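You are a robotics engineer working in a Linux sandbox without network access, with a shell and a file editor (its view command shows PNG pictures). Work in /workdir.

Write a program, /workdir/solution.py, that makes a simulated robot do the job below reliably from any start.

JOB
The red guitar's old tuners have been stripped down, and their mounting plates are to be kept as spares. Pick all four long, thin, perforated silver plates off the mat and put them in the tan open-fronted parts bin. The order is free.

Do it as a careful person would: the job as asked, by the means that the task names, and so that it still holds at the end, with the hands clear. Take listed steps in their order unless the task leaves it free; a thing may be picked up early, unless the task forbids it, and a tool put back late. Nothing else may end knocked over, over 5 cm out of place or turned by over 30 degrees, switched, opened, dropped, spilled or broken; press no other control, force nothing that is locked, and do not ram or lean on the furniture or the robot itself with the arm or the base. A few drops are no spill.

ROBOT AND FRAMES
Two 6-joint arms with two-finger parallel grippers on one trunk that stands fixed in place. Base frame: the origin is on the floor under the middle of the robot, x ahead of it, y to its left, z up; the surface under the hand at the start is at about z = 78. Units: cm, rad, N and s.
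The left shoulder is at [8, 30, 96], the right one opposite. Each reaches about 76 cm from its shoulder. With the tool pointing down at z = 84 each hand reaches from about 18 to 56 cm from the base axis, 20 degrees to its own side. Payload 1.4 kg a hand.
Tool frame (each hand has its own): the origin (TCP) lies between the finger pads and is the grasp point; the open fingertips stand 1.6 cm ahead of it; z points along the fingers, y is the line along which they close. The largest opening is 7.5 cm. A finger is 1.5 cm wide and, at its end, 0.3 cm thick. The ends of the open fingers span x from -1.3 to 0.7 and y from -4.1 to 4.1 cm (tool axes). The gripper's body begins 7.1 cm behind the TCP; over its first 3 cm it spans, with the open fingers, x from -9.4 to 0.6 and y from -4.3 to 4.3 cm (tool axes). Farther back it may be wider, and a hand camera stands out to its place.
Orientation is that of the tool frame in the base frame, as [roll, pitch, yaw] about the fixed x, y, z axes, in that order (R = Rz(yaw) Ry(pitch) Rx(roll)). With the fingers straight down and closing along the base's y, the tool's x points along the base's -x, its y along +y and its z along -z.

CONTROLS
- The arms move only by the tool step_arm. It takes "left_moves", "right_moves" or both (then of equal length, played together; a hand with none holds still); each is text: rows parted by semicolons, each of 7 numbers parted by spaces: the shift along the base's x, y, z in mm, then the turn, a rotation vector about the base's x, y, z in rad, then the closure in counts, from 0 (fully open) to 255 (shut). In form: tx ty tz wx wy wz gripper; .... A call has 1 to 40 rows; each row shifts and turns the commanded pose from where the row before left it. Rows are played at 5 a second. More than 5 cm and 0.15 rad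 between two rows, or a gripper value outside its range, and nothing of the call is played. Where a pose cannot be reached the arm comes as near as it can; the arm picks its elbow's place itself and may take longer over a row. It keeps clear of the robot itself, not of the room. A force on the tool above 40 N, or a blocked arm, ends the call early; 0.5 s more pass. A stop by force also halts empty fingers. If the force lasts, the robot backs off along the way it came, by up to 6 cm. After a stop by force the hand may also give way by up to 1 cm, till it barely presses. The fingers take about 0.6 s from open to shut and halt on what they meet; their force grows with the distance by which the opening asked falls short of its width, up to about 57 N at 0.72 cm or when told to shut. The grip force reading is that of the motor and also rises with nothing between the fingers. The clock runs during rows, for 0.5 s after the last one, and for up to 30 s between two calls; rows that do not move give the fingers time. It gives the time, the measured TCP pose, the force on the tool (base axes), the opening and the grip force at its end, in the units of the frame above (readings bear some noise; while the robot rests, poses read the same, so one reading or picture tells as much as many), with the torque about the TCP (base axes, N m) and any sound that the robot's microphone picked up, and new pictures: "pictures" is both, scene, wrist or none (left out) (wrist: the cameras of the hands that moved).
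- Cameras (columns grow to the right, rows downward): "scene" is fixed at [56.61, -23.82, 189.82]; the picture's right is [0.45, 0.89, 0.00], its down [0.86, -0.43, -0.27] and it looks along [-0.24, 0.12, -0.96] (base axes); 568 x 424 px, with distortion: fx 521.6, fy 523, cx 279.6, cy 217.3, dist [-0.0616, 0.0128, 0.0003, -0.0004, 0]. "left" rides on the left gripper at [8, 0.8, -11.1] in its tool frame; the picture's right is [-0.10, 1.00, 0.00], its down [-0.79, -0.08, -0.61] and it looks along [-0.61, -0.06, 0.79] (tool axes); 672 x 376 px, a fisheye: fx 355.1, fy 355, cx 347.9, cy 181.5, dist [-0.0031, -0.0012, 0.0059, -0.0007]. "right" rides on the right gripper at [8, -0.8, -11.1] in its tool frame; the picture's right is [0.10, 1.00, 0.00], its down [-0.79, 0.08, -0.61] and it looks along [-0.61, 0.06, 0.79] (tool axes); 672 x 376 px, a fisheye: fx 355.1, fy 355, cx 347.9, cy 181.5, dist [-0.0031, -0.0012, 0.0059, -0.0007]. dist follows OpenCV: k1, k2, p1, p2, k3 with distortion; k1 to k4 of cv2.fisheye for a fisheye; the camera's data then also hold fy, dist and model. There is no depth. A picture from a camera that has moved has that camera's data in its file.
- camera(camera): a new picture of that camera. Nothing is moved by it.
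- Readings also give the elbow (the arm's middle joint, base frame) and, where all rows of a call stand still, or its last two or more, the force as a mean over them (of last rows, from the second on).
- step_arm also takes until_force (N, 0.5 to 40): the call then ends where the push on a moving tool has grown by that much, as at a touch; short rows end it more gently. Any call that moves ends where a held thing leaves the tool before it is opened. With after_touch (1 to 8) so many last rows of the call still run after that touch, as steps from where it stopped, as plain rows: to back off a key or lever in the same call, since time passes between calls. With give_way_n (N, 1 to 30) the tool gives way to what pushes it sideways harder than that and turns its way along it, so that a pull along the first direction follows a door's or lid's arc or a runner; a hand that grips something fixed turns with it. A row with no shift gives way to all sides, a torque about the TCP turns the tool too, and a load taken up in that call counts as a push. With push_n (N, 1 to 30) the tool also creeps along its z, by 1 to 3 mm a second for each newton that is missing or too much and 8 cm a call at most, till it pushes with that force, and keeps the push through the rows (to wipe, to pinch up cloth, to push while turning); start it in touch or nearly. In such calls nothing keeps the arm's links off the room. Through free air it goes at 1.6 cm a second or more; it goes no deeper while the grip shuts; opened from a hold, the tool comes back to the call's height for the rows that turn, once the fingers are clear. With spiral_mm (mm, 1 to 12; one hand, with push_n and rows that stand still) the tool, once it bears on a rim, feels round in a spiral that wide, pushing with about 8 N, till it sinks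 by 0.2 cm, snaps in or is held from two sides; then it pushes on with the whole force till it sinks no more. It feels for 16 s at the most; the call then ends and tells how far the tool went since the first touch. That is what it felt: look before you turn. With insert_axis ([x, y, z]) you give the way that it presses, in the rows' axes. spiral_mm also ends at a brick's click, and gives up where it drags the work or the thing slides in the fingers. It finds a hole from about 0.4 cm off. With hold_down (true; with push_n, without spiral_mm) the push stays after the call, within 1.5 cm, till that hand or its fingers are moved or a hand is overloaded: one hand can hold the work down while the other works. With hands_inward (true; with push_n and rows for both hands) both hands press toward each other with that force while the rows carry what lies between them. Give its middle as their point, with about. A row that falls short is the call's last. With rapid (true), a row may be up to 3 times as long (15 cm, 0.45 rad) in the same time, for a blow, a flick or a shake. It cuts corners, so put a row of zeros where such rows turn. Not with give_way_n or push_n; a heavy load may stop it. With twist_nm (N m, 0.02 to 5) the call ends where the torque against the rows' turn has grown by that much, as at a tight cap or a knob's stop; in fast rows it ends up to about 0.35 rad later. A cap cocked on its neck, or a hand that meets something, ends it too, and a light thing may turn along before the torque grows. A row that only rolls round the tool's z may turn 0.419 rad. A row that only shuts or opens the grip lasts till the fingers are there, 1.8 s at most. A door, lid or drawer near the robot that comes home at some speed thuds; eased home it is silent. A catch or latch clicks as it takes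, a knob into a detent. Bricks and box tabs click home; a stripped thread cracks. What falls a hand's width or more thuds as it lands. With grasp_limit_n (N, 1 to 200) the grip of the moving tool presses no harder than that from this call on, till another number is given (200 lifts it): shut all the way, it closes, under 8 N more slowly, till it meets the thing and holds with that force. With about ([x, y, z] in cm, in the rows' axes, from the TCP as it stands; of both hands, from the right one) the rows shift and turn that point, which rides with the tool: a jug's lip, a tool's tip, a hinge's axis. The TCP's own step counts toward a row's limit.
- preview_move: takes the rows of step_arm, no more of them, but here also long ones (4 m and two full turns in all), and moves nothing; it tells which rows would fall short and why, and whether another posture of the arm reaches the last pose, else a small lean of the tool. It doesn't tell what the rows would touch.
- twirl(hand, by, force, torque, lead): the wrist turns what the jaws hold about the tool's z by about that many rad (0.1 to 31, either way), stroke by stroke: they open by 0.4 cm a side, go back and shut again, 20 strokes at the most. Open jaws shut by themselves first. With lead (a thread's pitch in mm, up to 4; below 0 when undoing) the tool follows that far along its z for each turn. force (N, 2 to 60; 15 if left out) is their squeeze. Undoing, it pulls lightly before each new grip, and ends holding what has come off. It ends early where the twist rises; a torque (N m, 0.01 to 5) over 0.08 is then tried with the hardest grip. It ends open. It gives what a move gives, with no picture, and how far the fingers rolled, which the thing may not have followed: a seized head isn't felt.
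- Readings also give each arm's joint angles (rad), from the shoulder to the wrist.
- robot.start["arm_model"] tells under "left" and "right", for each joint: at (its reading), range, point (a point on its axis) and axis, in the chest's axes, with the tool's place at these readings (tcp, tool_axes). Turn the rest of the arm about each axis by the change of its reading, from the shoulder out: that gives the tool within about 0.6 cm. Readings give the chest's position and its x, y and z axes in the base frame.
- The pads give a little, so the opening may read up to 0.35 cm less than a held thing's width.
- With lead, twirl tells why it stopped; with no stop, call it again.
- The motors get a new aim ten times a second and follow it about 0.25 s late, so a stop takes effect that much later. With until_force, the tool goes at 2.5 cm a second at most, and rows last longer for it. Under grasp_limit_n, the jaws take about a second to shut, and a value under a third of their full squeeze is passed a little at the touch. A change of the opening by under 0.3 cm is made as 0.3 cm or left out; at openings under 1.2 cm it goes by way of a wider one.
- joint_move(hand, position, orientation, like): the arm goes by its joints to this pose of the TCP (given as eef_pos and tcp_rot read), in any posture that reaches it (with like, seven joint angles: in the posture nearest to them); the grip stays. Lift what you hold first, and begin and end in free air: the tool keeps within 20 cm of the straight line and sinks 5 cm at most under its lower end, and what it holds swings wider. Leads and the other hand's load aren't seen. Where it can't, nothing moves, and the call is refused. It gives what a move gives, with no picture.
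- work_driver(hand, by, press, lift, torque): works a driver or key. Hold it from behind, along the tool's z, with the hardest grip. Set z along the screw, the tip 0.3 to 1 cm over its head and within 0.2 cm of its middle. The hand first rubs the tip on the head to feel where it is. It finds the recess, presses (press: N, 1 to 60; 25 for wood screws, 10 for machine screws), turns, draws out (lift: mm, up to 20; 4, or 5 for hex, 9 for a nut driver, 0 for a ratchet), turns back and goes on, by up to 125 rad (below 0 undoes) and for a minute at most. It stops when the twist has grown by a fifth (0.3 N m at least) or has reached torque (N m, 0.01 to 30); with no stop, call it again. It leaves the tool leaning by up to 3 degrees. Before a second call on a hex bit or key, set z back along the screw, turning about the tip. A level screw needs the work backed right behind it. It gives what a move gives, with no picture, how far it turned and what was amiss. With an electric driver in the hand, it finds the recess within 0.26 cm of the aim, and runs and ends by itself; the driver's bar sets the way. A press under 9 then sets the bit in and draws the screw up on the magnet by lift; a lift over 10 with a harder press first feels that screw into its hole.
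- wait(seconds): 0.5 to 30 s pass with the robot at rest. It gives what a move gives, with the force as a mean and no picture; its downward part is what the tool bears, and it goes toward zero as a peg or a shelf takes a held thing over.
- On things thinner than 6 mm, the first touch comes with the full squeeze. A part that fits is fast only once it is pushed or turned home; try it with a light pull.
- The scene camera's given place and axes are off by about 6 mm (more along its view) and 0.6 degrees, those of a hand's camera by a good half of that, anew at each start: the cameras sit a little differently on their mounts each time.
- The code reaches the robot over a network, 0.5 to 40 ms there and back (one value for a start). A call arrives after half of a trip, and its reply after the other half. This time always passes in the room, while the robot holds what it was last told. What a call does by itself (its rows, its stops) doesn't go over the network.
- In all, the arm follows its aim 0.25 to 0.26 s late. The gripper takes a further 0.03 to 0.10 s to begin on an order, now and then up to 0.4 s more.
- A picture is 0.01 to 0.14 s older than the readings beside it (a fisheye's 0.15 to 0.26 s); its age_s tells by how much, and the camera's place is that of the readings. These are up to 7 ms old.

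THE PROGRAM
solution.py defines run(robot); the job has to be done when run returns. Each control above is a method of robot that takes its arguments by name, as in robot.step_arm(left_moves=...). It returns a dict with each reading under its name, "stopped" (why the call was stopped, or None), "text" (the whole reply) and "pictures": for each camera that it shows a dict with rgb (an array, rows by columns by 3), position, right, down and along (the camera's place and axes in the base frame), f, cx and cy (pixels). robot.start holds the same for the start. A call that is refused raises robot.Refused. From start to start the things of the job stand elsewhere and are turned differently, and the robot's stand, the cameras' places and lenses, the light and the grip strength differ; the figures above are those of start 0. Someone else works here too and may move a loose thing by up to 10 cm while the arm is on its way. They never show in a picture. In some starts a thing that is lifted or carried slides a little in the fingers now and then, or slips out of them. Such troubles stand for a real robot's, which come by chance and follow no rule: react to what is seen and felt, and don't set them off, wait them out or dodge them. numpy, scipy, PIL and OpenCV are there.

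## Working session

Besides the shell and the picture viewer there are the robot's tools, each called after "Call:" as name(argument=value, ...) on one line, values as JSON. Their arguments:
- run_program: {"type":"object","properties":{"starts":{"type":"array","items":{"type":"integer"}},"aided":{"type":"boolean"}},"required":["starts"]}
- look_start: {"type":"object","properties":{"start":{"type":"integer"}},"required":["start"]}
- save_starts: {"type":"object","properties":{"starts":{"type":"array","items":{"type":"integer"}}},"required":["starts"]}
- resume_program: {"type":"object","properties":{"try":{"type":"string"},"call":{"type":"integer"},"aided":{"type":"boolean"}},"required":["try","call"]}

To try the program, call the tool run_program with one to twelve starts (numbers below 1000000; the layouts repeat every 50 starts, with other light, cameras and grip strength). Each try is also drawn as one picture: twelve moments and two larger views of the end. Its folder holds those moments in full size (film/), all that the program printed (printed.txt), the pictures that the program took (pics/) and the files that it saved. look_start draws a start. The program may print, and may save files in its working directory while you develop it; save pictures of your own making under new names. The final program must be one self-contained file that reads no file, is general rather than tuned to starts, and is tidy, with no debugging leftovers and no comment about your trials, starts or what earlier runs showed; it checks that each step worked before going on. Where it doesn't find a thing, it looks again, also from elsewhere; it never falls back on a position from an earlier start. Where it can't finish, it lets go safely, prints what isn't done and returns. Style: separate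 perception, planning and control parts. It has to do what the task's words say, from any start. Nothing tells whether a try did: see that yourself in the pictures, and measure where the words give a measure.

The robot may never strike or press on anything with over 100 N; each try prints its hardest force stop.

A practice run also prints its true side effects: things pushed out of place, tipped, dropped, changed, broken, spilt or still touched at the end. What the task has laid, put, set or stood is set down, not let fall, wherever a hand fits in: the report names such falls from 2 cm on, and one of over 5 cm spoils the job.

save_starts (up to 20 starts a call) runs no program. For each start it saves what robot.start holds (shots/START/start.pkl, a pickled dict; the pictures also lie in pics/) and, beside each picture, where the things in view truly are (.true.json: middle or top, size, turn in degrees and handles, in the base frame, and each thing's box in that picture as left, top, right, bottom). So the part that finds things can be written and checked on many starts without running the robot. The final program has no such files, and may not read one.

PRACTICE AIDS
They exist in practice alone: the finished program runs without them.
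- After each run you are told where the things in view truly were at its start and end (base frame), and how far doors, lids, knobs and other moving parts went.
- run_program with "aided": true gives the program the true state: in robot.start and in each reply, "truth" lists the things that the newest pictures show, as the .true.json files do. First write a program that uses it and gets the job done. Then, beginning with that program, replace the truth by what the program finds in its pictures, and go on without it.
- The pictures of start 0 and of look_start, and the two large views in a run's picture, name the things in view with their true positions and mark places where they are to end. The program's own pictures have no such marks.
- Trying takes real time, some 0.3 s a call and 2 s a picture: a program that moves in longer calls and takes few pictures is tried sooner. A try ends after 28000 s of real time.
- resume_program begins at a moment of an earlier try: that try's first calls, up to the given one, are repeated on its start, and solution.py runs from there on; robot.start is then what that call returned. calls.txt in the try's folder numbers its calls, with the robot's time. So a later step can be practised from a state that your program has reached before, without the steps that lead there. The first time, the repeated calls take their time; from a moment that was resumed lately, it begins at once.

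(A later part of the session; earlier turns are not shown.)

Call:
run_program(starts=[7200,7203,7205,7207,7209,7211,7213,7215,7217,7219])

```text
start 7200: the program ran to its end; ended at 222 s after 99 calls; force stops 0; side effects: none; picture: runs/031_start7200/film.png
truly, at the start (base frame, cm): tuner plate middle [31.0, -45.5, 78.2], turned -66.0 degrees; parts bin middle [33.4, -23.7, 84.2], turned -157.0 degrees; tuner plate middle [21.6, -36.8, 78.2], turned -75.0 degrees; tuner plate middle [54.7, -21.4, 78.2], turned -55.0 degrees; tuner plate middle [39.5, -1.6, 78.2], turned -151.0 degrees; red guitar low E-string tuning key middle [19.7, -71.2, 85.0], turned to 0.0 degrees (shut 0.0, open 360.0); red guitar A-string tuning key middle [23.5, -70.6, 84.5], turned to 0.0 degrees (shut 0.0, open 360.0); low E tuner middle [20.6, -73.7, 85.0], turned to -0.0 degrees (shut -1.0, open 1.0); low E string post middle [21.1, -73.7, 86.7], turned to -0.0 degrees (shut 0.0, open 360.0); A tuner middle [24.3, -73.1, 84.4], turned to -0.0 degrees (shut -1.0, open 1.0); A string post middle [24.9, -73.2, 86.2], turned to -0.0 degrees (shut 0.0, open 360.0); tuner washer middle [27.6, -70.5, 78.0], turned 94.0 degrees; loose string post middle [33.1, -65.7, 78.3], turned 151.0 degrees; tuner washer middle [28.2, -73.4, 78.0], turned 37.0 degrees; high E string post middle [21.8, -78.6, 86.7], turned to 0.0 degrees (shut 0.0, open 360.0); B string post middle [25.5, -78.2, 86.2], turned to 0.0 degrees (shut 0.0, open 360.0)
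truly, at the end (base frame, cm): tuner plate middle [32.9, -19.3, 78.9], turned -68.0 degrees; parts bin middle [33.4, -23.7, 84.2], turned -157.0 degrees; tuner plate middle [30.9, -20.1, 79.0], turned -65.0 degrees; tuner plate middle [30.8, -20.3, 78.6], turned -68.0 degrees; tuner plate middle [32.5, -19.5, 78.6], turned 112.0 degrees; red guitar low E-string tuning key middle [19.7, -71.2, 85.0], turned to 0.0 degrees (shut 0.0, open 360.0); low E string post middle [21.1, -73.7, 86.7], turned to -0.0 degrees (shut 0.0, open 360.0); low E tuner middle [20.6, -73.7, 85.0], turned to -0.0 degrees (shut -1.0, open 1.0); red guitar A-string tuning key middle [23.5, -70.6, 84.5], turned to 0.0 degrees (shut 0.0, open 360.0); A string post middle [24.9, -73.2, 86.2], turned to -0.0 degrees (shut 0.0, open 360.0); high E string post middle [21.8, -78.6, 86.7], turned to 0.0 degrees (shut 0.0, open 360.0); A tuner middle [24.3, -73.1, 84.4], turned to -0.0 degrees (shut -1.0, open 1.0); red guitar D-string tuning key middle [27.3, -69.9, 83.9], turned to 0.0 degrees (shut 0.0, open 360.0); D string post middle [28.7, -72.5, 85.7], turned to -0.0 degrees (shut 0.0, open 360.0); B string post middle [25.5, -78.2, 86.2], turned to 0.0 degrees (shut 0.0, open 360.0); G string post middle [29.4, -77.9, 85.7], turned to 0.0 degrees (shut 0.0, open 360.0)
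truly, parts that move: red guitar low E-string tuning key turns from 0 (shut) to 360 (open) degrees: 0 at the start, 0 to 0 on the way, 0 at the end; red guitar A-string tuning key turns from 0 (shut) to 360 (open) degrees: 0 at the start, 0 to 0 on the way, 0 at the end; low E tuner turns from -1 (shut) to 1 (open) degrees: -0 at the start, -0 to -0 on the way, -0 at the end; low E string post turns from 0 (shut) to 360 (open) degrees: -0 at the start, -0 to -0 on the way, -0 at the end; A tuner turns from -1 (shut) to 1 (open) degrees: -0 at the start, -0 to -0 on the way, -0 at the end; A string post turns from 0 (shut) to 360 (open) degrees: -0 at the start, -0 to -0 on the way, -0 at the end; high E string post turns from 0 (shut) to 360 (open) degrees: 0 at the start, 0 to 0 on the way, 0 at the end; B string post turns from 0 (shut) to 360 (open) degrees: 0 at the start, 0 to 0 on the way, 0 at the end
All four plates were laid in the bin, and none is left on the mat.

start 7203: the program ran to its end; ended at 273 s after 120 calls; force stops 0; side effects: none; picture: runs/031_start7203/film.png
truly, at the start (base frame, cm): tuner plate middle [61.2, -11.8, 78.2], turned -13.0 degrees; parts bin middle [45.8, 4.1, 84.2], turned -96.0 degrees; tuner plate middle [46.0, -7.6, 78.2], turned 177.0 degrees; tuner plate middle [50.1, 28.5, 78.2], turned -146.0 degrees; tuner plate middle [38.1, 22.6, 78.2], turned 113.0 degrees; stock tuner key middle [49.6, 7.4, 79.6], turned to 0.0 degrees (shut 0.0, open 360.0); stock tuner middle [49.6, 5.1, 79.5], turned 139.0 degrees; stock tuner key middle [53.1, 6.9, 79.6], turned to 0.0 degrees (shut 0.0, open 360.0); steel parts dish middle [66.0, 37.0, 80.1], turned -90.0 degrees; stock tuner middle [53.9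, 4.7, 79.5], turned 157.0 degrees; red guitar low E-string tuning key middle [69.3, -36.4, 85.0], turned to 0.0 degrees (shut 0.0, open 360.0); stock tuner key middle [48.7, 1.9, 79.6], turned to 0.0 degrees (shut 0.0, open 360.0); stock tuner middle [49.1, -0.3, 79.5], turned 148.0 degrees; red guitar A-string tuning key middle [71.5, -33.3, 84.5], turned to 0.0 degrees (shut 0.0, open 360.0); stock tuner key middle [52.2, 1.3, 79.6], turned to 0.0 degrees (shut 0.0, open 360.0); low E tuner middle [71.6, -37.6, 85.0], turned to -0.0 degrees (shut -1.0, open 1.0)
truly, at the end (base frame, cm): tuner plate middle [42.0, 7.0, 78.8], turned 10.0 degrees; parts bin middle [45.8, 4.1, 84.2], turned -96.0 degrees; tuner plate middle [41.9, 3.7, 79.0], turned 175.0 degrees; tuner plate middle [41.4, 7.5, 78.6], turned -171.0 degrees; tuner plate middle [41.5, 3.5, 78.6], turned 174.0 degrees; red guitar's saddle middle [34.7, -89.8, 88.3], turned -128.0 degrees; red cutaway guitar middle [54.2, -64.4, 83.3], turned -128.0 degrees
truly, parts that move: stock tuner key turns from 0 (shut) to 360 (open) degrees: 0 at the start, 0 to 0 on the way, 0 at the end; stock tuner key turns from 0 (shut) to 360 (open) degrees: 0 at the start, 0 to 0 on the way, 0 at the end; red guitar low E-string tuning key turns from 0 (shut) to 360 (open) degrees: 0 at the start, 0 to 0 on the way, 0 at the end; stock tuner key turns from 0 (shut) to 360 (open) degrees: 0 at the start, 0 to 0 on the way, 0 at the end; red guitar A-string tuning key turns from 0 (shut) to 360 (open) degrees: 0 at the start, 0 to 0 on the way, 0 at the end; stock tuner key turns from 0 (shut) to 360 (open) degrees: 0 at the start, 0 to 0 on the way, 0 at the end; low E tuner turns from -1 (shut) to 1 (open) degrees: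 -0 at the start, -0 to -0 on the way, -0 at the end; low E string post turns from 0 (shut) to 360 (open) degrees: -0 at the start, -0 to -0 on the way, -0 at the end
All four plates were laid in the bin, and none is left on the mat.

start 7205: the program ran to its end; ended at 240 s after 103 calls; force stops 0; side effects: none; picture: runs/031_start7205/film.png
truly, at the start (base frame, cm): tuner plate middle [50.6, -18.1, 78.2], turned 81.0 degrees; parts bin middle [44.8, -2.9, 84.2], turned 89.0 degrees; tuner plate middle [42.6, -17.8, 78.2], turned -90.0 degrees; tuner plate middle [41.6, 29.3, 78.2], turned -137.0 degrees; tuner plate middle [43.1, 14.5, 78.2], turned 98.0 degrees; stock tuner key middle [41.2, -6.5, 79.6], turned to 0.0 degrees (shut 0.0, open 360.0); stock tuner key middle [37.7, -6.3, 79.6], turned to 0.0 degrees (shut 0.0, open 360.0); stock tuner middle [41.0, -4.2, 79.5], turned -36.0 degrees; stock tuner middle [36.8, -4.2, 79.5], turned -18.0 degrees; steel parts dish middle [66.0, 27.0, 80.1], turned -90.0 degrees; stock tuner middle [36.9, 1.3, 79.5], turned -9.0 degrees; stock tuner middle [41.1, 1.2, 79.5], turned -27.0 degrees; stock tuner key middle [41.7, -1.0, 79.6], turned to 0.0 degrees (shut 0.0, open 360.0); stock tuner key middle [38.2, -0.7, 79.6], turned to 0.0 degrees (shut 0.0, open 360.0); red guitar low E-string tuning key middle [69.3, -46.4, 85.0], turned to 0.0 degrees (shut 0.0, open 360.0); red guitar A-string tuning key middle [71.5, -43.3, 84.5], turned to 0.0 degrees (shut 0.0, open 360.0)
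truly, at the end (base frame, cm): tuner plate middle [49.4, -1.6, 79.1], turned 4.0 degrees; parts bin middle [44.8, -2.9, 84.2], turned 89.0 degrees; tuner plate middle [49.4, -3.2, 79.2], turned -179.0 degrees; tuner plate middle [49.6, -4.1, 78.6], turned 178.0 degrees; tuner plate middle [49.9, -3.0, 78.8], turned -179.0 degrees; red cutaway guitar middle [54.2, -74.4, 83.3], turned -128.0 degrees
truly, parts that move: stock tuner key turns from 0 (shut) to 360 (open) degrees: 0 at the start, 0 to 0 on the way, 0 at the end; stock tuner key turns from 0 (shut) to 360 (open) degrees: 0 at the start, 0 to 0 on the way, 0 at the end; stock tuner key turns from 0 (shut) to 360 (open) degrees: 0 at the start, 0 to 0 on the way, 0 at the end; stock tuner key turns from 0 (shut) to 360 (open) degrees: 0 at the start, 0 to 0 on the way, 0 at the end; red guitar low E-string tuning key turns from 0 (shut) to 360 (open) degrees: 0 at the start, 0 to 0 on the way, 0 at the end; red guitar A-string tuning key turns from 0 (shut) to 360 (open) degrees: 0 at the start, 0 to 0 on the way, 0 at the end; red guitar D-string tuning key turns from 0 (shut) to 360 (open) degrees: 0 at the start, 0 to 0 on the way, 0 at the end; stock tuner post turns from 0 (shut) to 360 (open) degrees: 0 at the start, 0 to 0 on the way, 0 at the end
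All four plates were laid in the bin, and none is left on the mat.

start 7207: the program ran to its end; ended at 249 s after 102 calls; force stops 0; side effects: none; picture: runs/031_start7207/film.png
truly, at the start (base frame, cm): tuner plate middle [48.8, -15.5, 78.2], turned -9.0 degrees; parts bin middle [42.5, 4.7, 84.2], turned -9.0 degrees; tuner plate middle [29.4, -13.8, 78.2], turned 148.0 degrees; tuner plate middle [45.3, 24.6, 78.2], turned -162.0 degrees; tuner plate middle [28.2, 25.5, 78.2], turned -73.0 degrees; stock tuner key middle [40.1, 12.2, 79.6], turned to 0.0 degrees (shut 0.0, open 360.0); stock tuner middle [42.3, 12.8, 79.5], turned -116.0 degrees; stock tuner key middle [45.6, 11.0, 79.6], turned to 0.0 degrees (shut 0.0, open 360.0); stock tuner middle [47.7, 11.9, 79.5], turned -107.0 degrees; stock tuner key middle [39.4, 8.7, 79.6], turned to 0.0 degrees (shut 0.0, open 360.0); stock tuner middle [41.7, 8.6, 79.5], turned -134.0 degrees; stock tuner key middle [44.8, 7.5, 79.6], turned to 0.0 degrees (shut 0.0, open 360.0); stock tuner middle [47.1, 7.8, 79.5], turned -125.0 degrees; steel parts dish middle [66.0, 32.0, 80.1], turned -90.0 degrees; red guitar low E-string tuning key middle [69.3, -41.4, 85.0], turned to 0.0 degrees (shut 0.0, open 360.0); red guitar A-string tuning key middle [71.5, -38.3, 84.5], turned to 0.0 degrees (shut 0.0, open 360.0)
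truly, at the end (base frame, cm): tuner plate middle [41.2, 0.8, 78.6], turned 81.0 degrees; parts bin middle [42.5, 4.7, 84.2], turned -9.0 degrees; tuner plate middle [41.6, 0.9, 79.2], turned -104.0 degrees; tuner plate middle [42.2, 0.3, 78.8], turned -104.0 degrees; tuner plate middle [42.8, 0.1, 79.1], turned -105.0 degrees; red guitar's saddle middle [34.7, -94.8, 88.3], turned -128.0 degrees; red cutaway guitar middle [54.2, -69.4, 83.3], turned -128.0 degrees
truly, parts that move: stock tuner key turns from 0 (shut) to 360 (open) degrees: 0 at the start, 0 to 0 on the way, 0 at the end; stock tuner key turns from 0 (shut) to 360 (open) degrees: 0 at the start, 0 to 0 on the way, 0 at the end; stock tuner key turns from 0 (shut) to 360 (open) degrees: 0 at the start, 0 to 0 on the way, 0 at the end; stock tuner key turns from 0 (shut) to 360 (open) degrees: 0 at the start, 0 to 0 on the way, 0 at the end; red guitar low E-string tuning key turns from 0 (shut) to 360 (open) degrees: 0 at the start, 0 to 0 on the way, 0 at the end; red guitar A-string tuning key turns from 0 (shut) to 360 (open) degrees: 0 at the start, 0 to 0 on the way, 0 at the end; low E tuner turns from -1 (shut) to 1 (open) degrees: -0 at the start, -0 to -0 on the way, -0 at the end; low E string post turns from 0 (shut) to 360 (open) degrees: -0 at the start, -0 to -0 on the way, -0 at the end
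All four plates were laid in the bin, and none is left on the mat.

start 7209: the program ran to its end; ended at 331 s after 136 calls; force stops 0; side effects: none; picture: runs/031_start7209/film.png
truly, at the start (base frame, cm): tuner plate middle [52.4, -7.1, 78.2], turned 166.0 degrees; parts bin middle [51.8, 9.3, 84.2], turned 103.0 degrees; tuner plate middle [30.1, -8.6, 78.2], turned 4.0 degrees; tuner plate middle [54.7, 38.3, 78.2], turned 78.0 degrees; tuner plate middle [45.9, 25.5, 78.2], turned 173.0 degrees; stock tuner middle [43.2, 11.5, 79.5], turned 5.0 degrees; stock tuner middle [47.2, 12.4, 79.5], turned -13.0 degrees; stock tuner key middle [44.8, 9.8, 79.6], turned to 0.0 degrees (shut 0.0, open 360.0); stock tuner key middle [48.3, 10.4, 79.6], turned to 0.0 degrees (shut 0.0, open 360.0); stock tuner middle [44.4, 6.1, 79.5], turned -4.0 degrees; stock tuner middle [48.5, 7.1, 79.5], turned -22.0 degrees; stock tuner key middle [45.8, 4.3, 79.6], turned to 0.0 degrees (shut 0.0, open 360.0); stock tuner key middle [49.2, 4.9, 79.6], turned to 0.0 degrees (shut 0.0, open 360.0); steel parts dish middle [66.0, 37.0, 80.1], turned -90.0 degrees; red guitar low E-string tuning key middle [69.3, -36.4, 85.0], turned to 0.0 degrees (shut 0.0, open 360.0); red guitar A-string tuning key middle [71.5, -33.3, 84.5], turned to 0.0 degrees (shut 0.0, open 360.0)
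truly, at the end (base frame, cm): tuner plate middle [56.4, 10.9, 78.8], turned -167.0 degrees; parts bin middle [51.8, 9.3, 84.2], turned 103.0 degrees; tuner plate middle [55.9, 10.1, 79.7], turned 12.0 degrees; tuner plate middle [55.7, 9.8, 79.2], turned -166.0 degrees; tuner plate middle [56.3, 9.5, 78.6], turned -170.0 degrees; red guitar's saddle middle [34.7, -89.8, 88.3], turned -128.0 degrees; red cutaway guitar middle [54.2, -64.4, 83.3], turned -128.0 degrees
truly, parts that move: stock tuner key turns from 0 (shut) to 360 (open) degrees: 0 at the start, 0 to 0 on the way, 0 at the end; stock tuner key turns from 0 (shut) to 360 (open) degrees: 0 at the start, 0 to 0 on the way, 0 at the end; stock tuner key turns from 0 (shut) to 360 (open) degrees: 0 at the start, 0 to 0 on the way, 0 at the end; stock tuner key turns from 0 (shut) to 360 (open) degrees: 0 at the start, 0 to 0 on the way, 0 at the end; red guitar low E-string tuning key turns from 0 (shut) to 360 (open) degrees: 0 at the start, 0 to 0 on the way, 0 at the end; red guitar A-string tuning key turns from 0 (shut) to 360 (open) degrees: 0 at the start, 0 to 0 on the way, 0 at the end; low E tuner turns from -1 (shut) to 1 (open) degrees: -0 at the start, -0 to -0 on the way, -0 at the end; low E string post turns from 0 (shut) to 360 (open) degrees: -0 at the start, -0 to -0 on the way, -0 at the end
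left hand: the plate isn't where it was
All four plates were laid in the bin, and none is left on the mat.

start 7211: the program ran to its end; ended at 317 s after 125 calls; force stops 0; side effects: none; picture: runs/031_start7211/film.png
truly, at the start (base frame, cm): tuner plate middle [59.4, -10.4, 78.2], turned -10.0 degrees; parts bin middle [50.6, 7.1, 84.2], turned 9.0 degrees; tuner plate middle [34.6, -1.4, 78.2], turned 116.0 degrees; tuner plate middle [41.8, 29.3, 78.2], turned 160.0 degrees; tuner plate middle [33.2, 27.2, 78.2], turned -94.0 degrees; stock tuner middle [47.9, 14.7, 79.5], turned -98.0 degrees; stock tuner key middle [51.6, 14.0, 79.6], turned to 0.0 degrees (shut 0.0, open 360.0); stock tuner middle [53.3, 15.6, 79.5], turned -89.0 degrees; stock tuner middle [48.7, 10.6, 79.5], turned -116.0 degrees; stock tuner key middle [51.9, 10.5, 79.6], turned to 0.0 degrees (shut 0.0, open 360.0); stock tuner middle [54.0, 11.4, 79.5], turned -107.0 degrees; steel parts dish middle [66.0, 37.0, 80.1], turned -90.0 degrees; red guitar low E-string tuning key middle [69.3, -36.4, 85.0], turned to 0.0 degrees (shut 0.0, open 360.0); red guitar A-string tuning key middle [71.5, -33.3, 84.5], turned to 0.0 degrees (shut 0.0, open 360.0); low E tuner middle [71.6, -37.6, 85.0], turned to -0.0 degrees (shut -1.0, open 1.0); low E string post middle [72.1, -37.2, 86.7], turned to -0.0 degrees (shut 0.0, open 360.0)
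truly, at the end (base frame, cm): tuner plate middle [52.9, 3.7, 79.0], turned 96.0 degrees; parts bin middle [50.6, 7.1, 84.2], turned 9.0 degrees; tuner plate middle [49.6, 3.1, 78.6], turned 91.0 degrees; tuner plate middle [53.0, 3.0, 78.6], turned 100.0 degrees; tuner plate middle [50.2, 2.4, 78.8], turned 91.0 degrees; red guitar's saddle middle [34.7, -89.8, 88.3], turned -128.0 degrees; red cutaway guitar middle [54.2, -64.4, 83.3], turned -128.0 degrees
truly, parts that move: stock tuner key turns from 0 (shut) to 360 (open) degrees: 0 at the start, 0 to 0 on the way, 0 at the end; stock tuner key turns from 0 (shut) to 360 (open) degrees: 0 at the start, 0 to 0 on the way, 0 at the end; red guitar low E-string tuning key turns from 0 (shut) to 360 (open) degrees: 0 at the start, 0 to 0 on the way, 0 at the end; red guitar A-string tuning key turns from 0 (shut) to 360 (open) degrees: 0 at the start, 0 to 0 on the way, 0 at the end; low E tuner turns from -1 (shut) to 1 (open) degrees: -0 at the start, -0 to -0 on the way, -0 at the end; low E string post turns from 0 (shut) to 360 (open) degrees: -0 at the start, -0 to -0 on the way, -0 at the end; red guitar D-string tuning key turns from 0 (shut) to 360 (open) degrees: 0 at the start, 0 to 0 on the way, 0 at the end; A tuner turns from -1 (shut) to 1 (open) degrees: -0 at the start, -0 to -0 on the way, -0 at the end
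left hand: the plate isn't where it was
All four plates were laid in the bin, and none is left on the mat.

start 7213: the program ran to its end; ended at 335 s after 139 calls; force stops 0; side effects: none; picture: runs/031_start7213/film.png
truly, at the start (base frame, cm): tuner plate middle [50.6, -18.8, 78.2], turned -24.0 degrees; parts bin middle [42.9, -2.7, 84.2], turned 94.0 degrees; tuner plate middle [35.9, -20.0, 78.2], turned 133.0 degrees; tuner plate middle [63.7, 7.2, 78.2], turned -146.0 degrees; tuner plate middle [41.1, 14.9, 78.2], turned 77.0 degrees; stock tuner key middle [39.7, -6.6, 79.6], turned to 0.0 degrees (shut 0.0, open 360.0); stock tuner key middle [36.2, -6.7, 79.6], turned to 0.0 degrees (shut 0.0, open 360.0); stock tuner middle [39.3, -4.3, 79.5], turned -31.0 degrees; stock tuner middle [35.1, -4.7, 79.5], turned -13.0 degrees; stock tuner key middle [39.6, -1.1, 79.6], turned to 0.0 degrees (shut 0.0, open 360.0); stock tuner middle [38.9, 1.1, 79.5], turned -22.0 degrees; stock tuner key middle [36.1, -1.1, 79.6], turned to 0.0 degrees (shut 0.0, open 360.0); stock tuner middle [34.7, 0.8, 79.5], turned -4.0 degrees; steel parts dish middle [71.0, 27.0, 80.1], turned -90.0 degrees; polishing cloth middle [69.0, 53.0, 78.7], its own corners [[60.2, 58.3, 78.3], [62.1, 44.8, 78.6], [77.9, 46.7, 78.7], [75.8, 61.5, 78.4]], 95% lying open; red guitar low E-string tuning key middle [74.3, -46.4, 85.0], turned to 0.0 degrees (shut 0.0, open 360.0)
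truly, at the end (base frame, cm): tuner plate middle [47.6, -1.4, 78.7], turned 1.0 degrees; parts bin middle [42.9, -2.7, 84.2], turned 94.0 degrees; tuner plate middle [47.7, -2.8, 79.1], turned -176.0 degrees; tuner plate middle [47.8, -1.8, 79.3], turned -177.0 degrees; tuner plate middle [47.7, -3.4, 78.6], turned 4.0 degrees; red guitar's saddle middle [39.7, -99.8, 88.3], turned -128.0 degrees
truly, parts that move: stock tuner key turns from 0 (shut) to 360 (open) degrees: 0 at the start, 0 to 0 on the way, 0 at the end; stock tuner key turns from 0 (shut) to 360 (open) degrees: 0 at the start, 0 to 0 on the way, 0 at the end; stock tuner key turns from 0 (shut) to 360 (open) degrees: 0 at the start, 0 to 0 on the way, 0 at the end; stock tuner key turns from 0 (shut) to 360 (open) degrees: 0 at the start, 0 to 0 on the way, 0 at the end; red guitar low E-string tuning key turns from 0 (shut) to 360 (open) degrees: 0 at the start, 0 to 0 on the way, 0 at the end; red guitar A-string tuning key turns from 0 (shut) to 360 (open) degrees: 0 at the start, 0 to 0 on the way, 0 at the end; red guitar D-string tuning key turns from 0 (shut) to 360 (open) degrees: 0 at the start, 0 to 0 on the way, 0 at the end; stock tuner post turns from 0 (shut) to 360 (open) degrees: 0 at the start, 0 to 0 on the way, 0 at the end
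left hand: the plate isn't where it was
left hand: the plate has left the fingers
All four plates were laid in the bin, and none is left on the mat.

start 7215: the program ran to its end; ended at 312 s after 119 calls; force stops 0; side effects: none; picture: runs/031_start7215/film.png
truly, at the start (base frame, cm): tuner plate middle [64.6, -14.9, 78.2], turned 17.0 degrees; parts bin middle [54.8, 4.5, 84.2], turned 66.0 degrees; tuner plate middle [45.5, -12.8, 78.2], turned -12.0 degrees; tuner plate middle [54.7, 24.3, 78.2], turned 179.0 degrees; tuner plate middle [56.1, 28.1, 78.2], turned 0.0 degrees; stock tuner middle [49.2, 11.4, 79.5], turned -32.0 degrees; stock tuner key middle [49.5, 9.1, 79.6], turned to 0.0 degrees (shut 0.0, open 360.0); stock tuner middle [53.0, 9.8, 79.5], turned -50.0 degrees; stock tuner middle [47.0, 6.4, 79.5], turned -41.0 degrees; stock tuner key middle [52.7, 7.5, 79.6], turned to 0.0 degrees (shut 0.0, open 360.0); stock tuner key middle [47.0, 4.1, 79.6], turned to 0.0 degrees (shut 0.0, open 360.0); stock tuner middle [50.8, 4.8, 79.5], turned -59.0 degrees; stock tuner key middle [50.1, 2.6, 79.6], turned to 0.0 degrees (shut 0.0, open 360.0); steel parts dish middle [71.0, 32.0, 80.1], turned -90.0 degrees; red guitar low E-string tuning key middle [74.3, -41.4, 85.0], turned to 0.0 degrees (shut 0.0, open 360.0); red guitar A-string tuning key middle [76.5, -38.3, 84.5], turned to 0.0 degrees (shut 0.0, open 360.0)
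truly, at the end (base frame, cm): tuner plate middle [59.9, 4.8, 78.9], turned -10.0 degrees; parts bin middle [54.8, 4.5, 84.2], turned 66.0 degrees; tuner plate middle [59.0, 1.6, 78.9], turned -27.0 degrees; tuner plate middle [60.0, 3.4, 78.6], turned 149.0 degrees; tuner plate middle [59.0, 1.2, 78.6], turned -26.0 degrees; red guitar's saddle middle [39.7, -94.8, 88.3], turned -128.0 degrees; red cutaway guitar middle [59.2, -69.4, 83.3], turned -128.0 degrees
truly, parts that move: stock tuner key turns from 0 (shut) to 360 (open) degrees: 0 at the start, 0 to 0 on the way, 0 at the end; stock tuner key turns from 0 (shut) to 360 (open) degrees: 0 at the start, 0 to 0 on the way, 0 at the end; stock tuner key turns from 0 (shut) to 360 (open) degrees: 0 at the start, 0 to 0 on the way, 0 at the end; stock tuner key turns from 0 (shut) to 360 (open) degrees: 0 at the start, 0 to 0 on the way, 0 at the end; red guitar low E-string tuning key turns from 0 (shut) to 360 (open) degrees: 0 at the start, 0 to 0 on the way, 0 at the end; red guitar A-string tuning key turns from 0 (shut) to 360 (open) degrees: 0 at the start, 0 to 0 on the way, 0 at the end; low E tuner turns from -1 (shut) to 1 (open) degrees: -0 at the start, -0 to -0 on the way, -0 at the end; low E string post turns from 0 (shut) to 360 (open) degrees: -0 at the start, -0 to -0 on the way, -0 at the end
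left hand: the plate isn't where it was
All four plates were laid in the bin, and none is left on the mat.

start 7217: the program ran to its end; ended at 294 s after 124 calls; force stops 0; side effects: none; picture: runs/031_start7217/film.png
truly, at the start (base frame, cm): tuner plate middle [42.8, -17.1, 78.2], turned -125.0 degrees; parts bin middle [43.0, -3.0, 84.2], turned -90.0 degrees; tuner plate middle [30.0, -21.0, 78.2], turned -138.0 degrees; tuner plate middle [48.7, 20.5, 78.2], turned 75.0 degrees; tuner plate middle [35.9, 13.7, 78.2], turned -64.0 degrees; steel parts dish middle [61.0, 27.0, 80.1], turned -90.0 degrees; stock tuner middle [46.8, -7.1, 79.5], turned 154.0 degrees; stock tuner middle [51.0, -7.0, 79.5], turned 172.0 degrees; stock tuner key middle [46.1, -4.8, 79.6], turned to 0.0 degrees (shut 0.0, open 360.0); stock tuner key middle [49.7, -5.1, 79.6], turned to 0.0 degrees (shut 0.0, open 360.0); red guitar low E-string tuning key middle [64.3, -46.4, 85.0], turned to 0.0 degrees (shut 0.0, open 360.0); red guitar A-string tuning key middle [66.5, -43.3, 84.5], turned to 0.0 degrees (shut 0.0, open 360.0); red guitar D-string tuning key middle [68.7, -40.2, 83.9], turned to 0.0 degrees (shut 0.0, open 360.0); stock tuner middle [46.7, -1.6, 79.5], turned 145.0 degrees; loose string post middle [68.9, -22.4, 78.3], turned -151.0 degrees; stock tuner key middle [46.5, 0.7, 79.6], turned to 0.0 degrees (shut 0.0, open 360.0)
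truly, at the end (base frame, cm): tuner plate middle [39.0, -1.7, 79.0], turned -175.0 degrees; parts bin middle [43.0, -3.0, 84.2], turned -90.0 degrees; tuner plate middle [39.2, -1.2, 78.6], turned 173.0 degrees; tuner plate middle [38.8, -4.8, 78.8], turned -179.0 degrees; tuner plate middle [39.1, -4.1, 78.6], turned 0.0 degrees; red cutaway guitar middle [49.2, -74.4, 83.3], turned -128.0 degrees; red guitar's saddle middle [29.7, -99.8, 88.3], turned -128.0 degrees
truly, parts that move: stock tuner key turns from 0 (shut) to 360 (open) degrees: 0 at the start, 0 to 0 on the way, 0 at the end; stock tuner key turns from 0 (shut) to 360 (open) degrees: 0 at the start, 0 to 0 on the way, 0 at the end; red guitar low E-string tuning key turns from 0 (shut) to 360 (open) degrees: 0 at the start, 0 to 0 on the way, 0 at the end; red guitar A-string tuning key turns from 0 (shut) to 360 (open) degrees: 0 at the start, 0 to 0 on the way, 0 at the end; red guitar D-string tuning key turns from 0 (shut) to 360 (open) degrees: 0 at the start, 0 to 0 on the way, 0 at the end; stock tuner key turns from 0 (shut) to 360 (open) degrees: 0 at the start, 0 to 0 on the way, 0 at the end; A string post turns from 0 (shut) to 360 (open) degrees: -0 at the start, -0 to -0 on the way, -0 at the end; A tuner turns from -1 (shut) to 1 (open) degrees: -0 at the start, -0 to -0 on the way, -0 at the end
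left hand: the plate isn't where it was
left hand: the plate has left the fingers
All four plates were laid in the bin, and none is left on the mat.

start 7219: the program ran to its end; ended at 314 s after 137 calls; force stops 0; side effects: none; picture: runs/031_start7219/film.png
truly, at the start (base frame, cm): tuner plate middle [54.4, -8.6, 78.2], turned 176.0 degrees; parts bin middle [48.0, 2.0, 84.2], turned -90.0 degrees; tuner plate middle [30.7, -9.4, 78.2], turned -173.0 degrees; tuner plate middle [48.8, 14.8, 78.2], turned 165.0 degrees; tuner plate middle [43.5, 29.1, 78.2], turned -158.0 degrees; steel parts dish middle [66.0, 32.0, 80.1], turned -90.0 degrees; stock tuner key middle [51.5, 5.7, 79.6], turned to 0.0 degrees (shut 0.0, open 360.0); stock tuner key middle [55.0, 5.6, 79.6], turned to 0.0 degrees (shut 0.0, open 360.0); stock tuner middle [51.7, 3.4, 79.5], turned 145.0 degrees; stock tuner middle [51.8, -2.1, 79.5], turned 154.0 degrees; red guitar low E-string tuning key middle [69.3, -41.4, 85.0], turned to 0.0 degrees (shut 0.0, open 360.0); stock tuner middle [55.9, 3.4, 79.5], turned 163.0 degrees; red guitar A-string tuning key middle [71.5, -38.3, 84.5], turned to 0.0 degrees (shut 0.0, open 360.0); stock tuner key middle [51.1, 0.2, 79.6], turned to 0.0 degrees (shut 0.0, open 360.0); stock tuner middle [56.0, -2.0, 79.5], turned 172.0 degrees; low E tuner middle [71.6, -42.6, 85.0], turned to -0.0 degrees (shut -1.0, open 1.0)
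truly, at the end (base frame, cm): tuner plate middle [43.6, 1.8, 79.1], turned -175.0 degrees; parts bin middle [48.0, 2.0, 84.2], turned -90.0 degrees; tuner plate middle [43.0, 0.6, 78.6], turned 3.0 degrees; tuner plate middle [43.9, 3.4, 78.9], turned -175.0 degrees; tuner plate middle [44.2, 4.0, 78.6], turned 179.0 degrees; red guitar's saddle middle [34.7, -94.8, 88.3], turned -128.0 degrees; red cutaway guitar middle [54.2, -69.4, 83.3], turned -128.0 degrees
truly, parts that move: stock tuner key turns from 0 (shut) to 360 (open) degrees: 0 at the start, 0 to 0 on the way, 0 at the end; stock tuner key turns from 0 (shut) to 360 (open) degrees: 0 at the start, 0 to 0 on the way, 0 at the end; red guitar low E-string tuning key turns from 0 (shut) to 360 (open) degrees: 0 at the start, 0 to 0 on the way, 0 at the end; red guitar A-string tuning key turns from 0 (shut) to 360 (open) degrees: 0 at the start, 0 to 0 on the way, 0 at the end; stock tuner key turns from 0 (shut) to 360 (open) degrees: 0 at the start, 0 to 0 on the way, 0 at the end; low E tuner turns from -1 (shut) to 1 (open) degrees: -0 at the start, -0 to -0 on the way, -0 at the end; low E string post turns from 0 (shut) to 360 (open) degrees: -0 at the start, -0 to -0 on the way, -0 at the end; red guitar D-string tuning key turns from 0 (shut) to 360 (open) degrees: 0 at the start, 0 to 0 on the way, 0 at the end
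All four plates were laid in the bin, and none is left on the mat.
```

```bash
cd /workdir; md5sum solution.py runs/031_start7200/solution.py runs/027_start20/solution.py; for m in "has left the fingers" "isn't where it was" "doesn't look as it did"; do echo "$m: $(cat runs/02[789]_start*/printed.txt runs/031_start*/printed.txt | grep -c "$m") in $(grep -l "$m" runs/02[789]_start*/printed.txt runs/031_start*/printed.txt | wc -l) tries"; done; cat runs/02[789]_start*/printed.txt runs/031_start*/printed.txt | sed 's/^\(left\|right\) hand//' | sort | uniq -c; grep -nE "open\(|pickle|truth|imwrite" solution.py
```

```text
fb8598f1c8932e27706eca68b1229673  solution.py
fb8598f1c8932e27706eca68b1229673  runs/031_start7200/solution.py
fb8598f1c8932e27706eca68b1229673  runs/027_start20/solution.py
has left the fingers: 16 in 11 tries
isn't where it was: 18 in 18 tries
doesn't look as it did: 1 in 1 tries
      1 : the bench doesn't look as it did
     16 : the plate has left the fingers
     18 : the plate isn't where it was
     40 All four plates were laid in the bin, and none is left on the mat.
377:    def is_open(crossing):
381:    return (leave > enter) & ~(is_open(enter) & is_open(leave))
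```

View /workdir/runs/031_start7213/film.png

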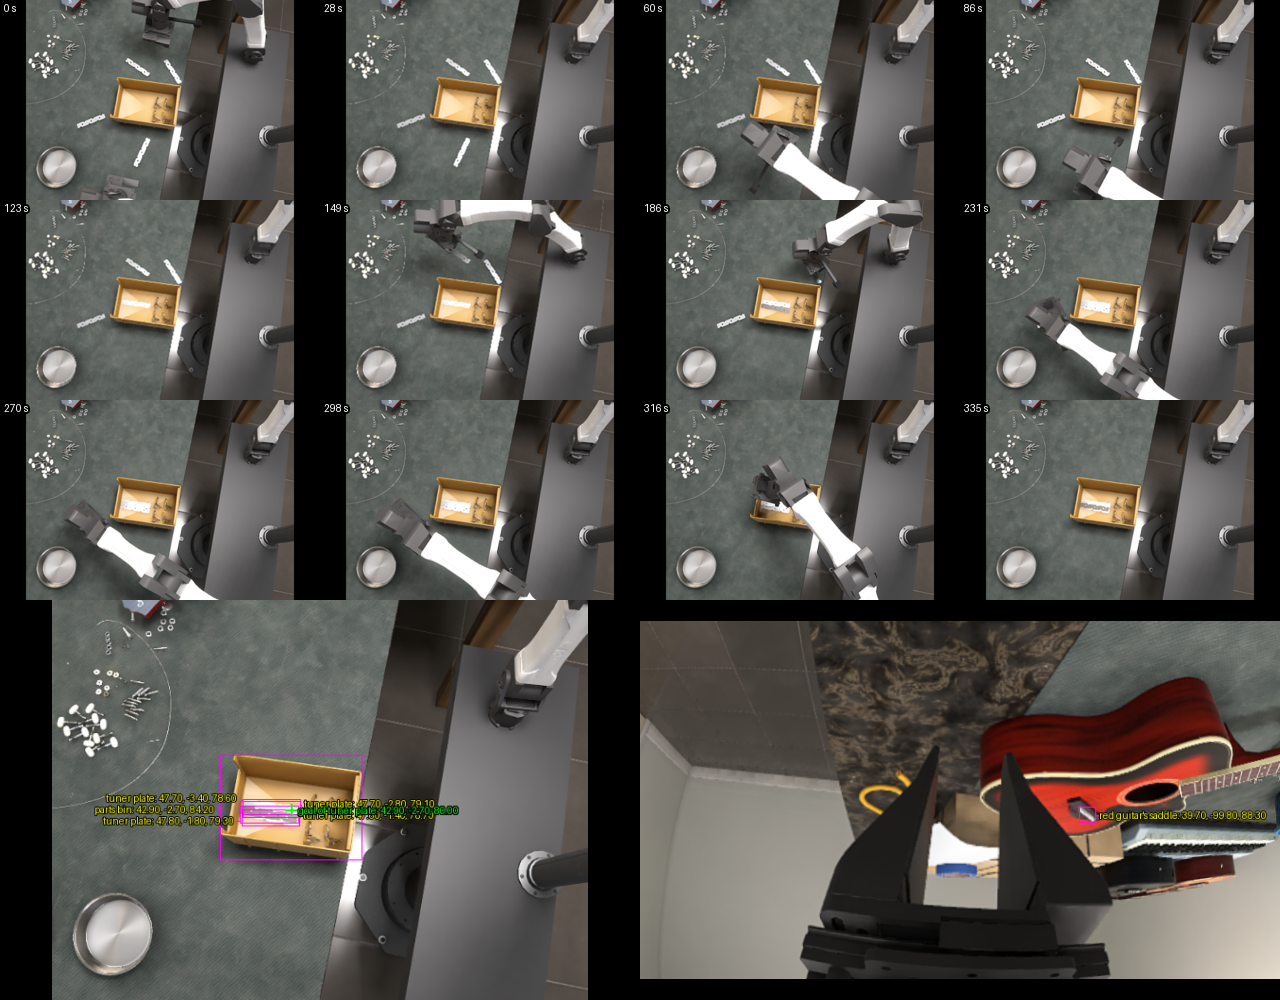

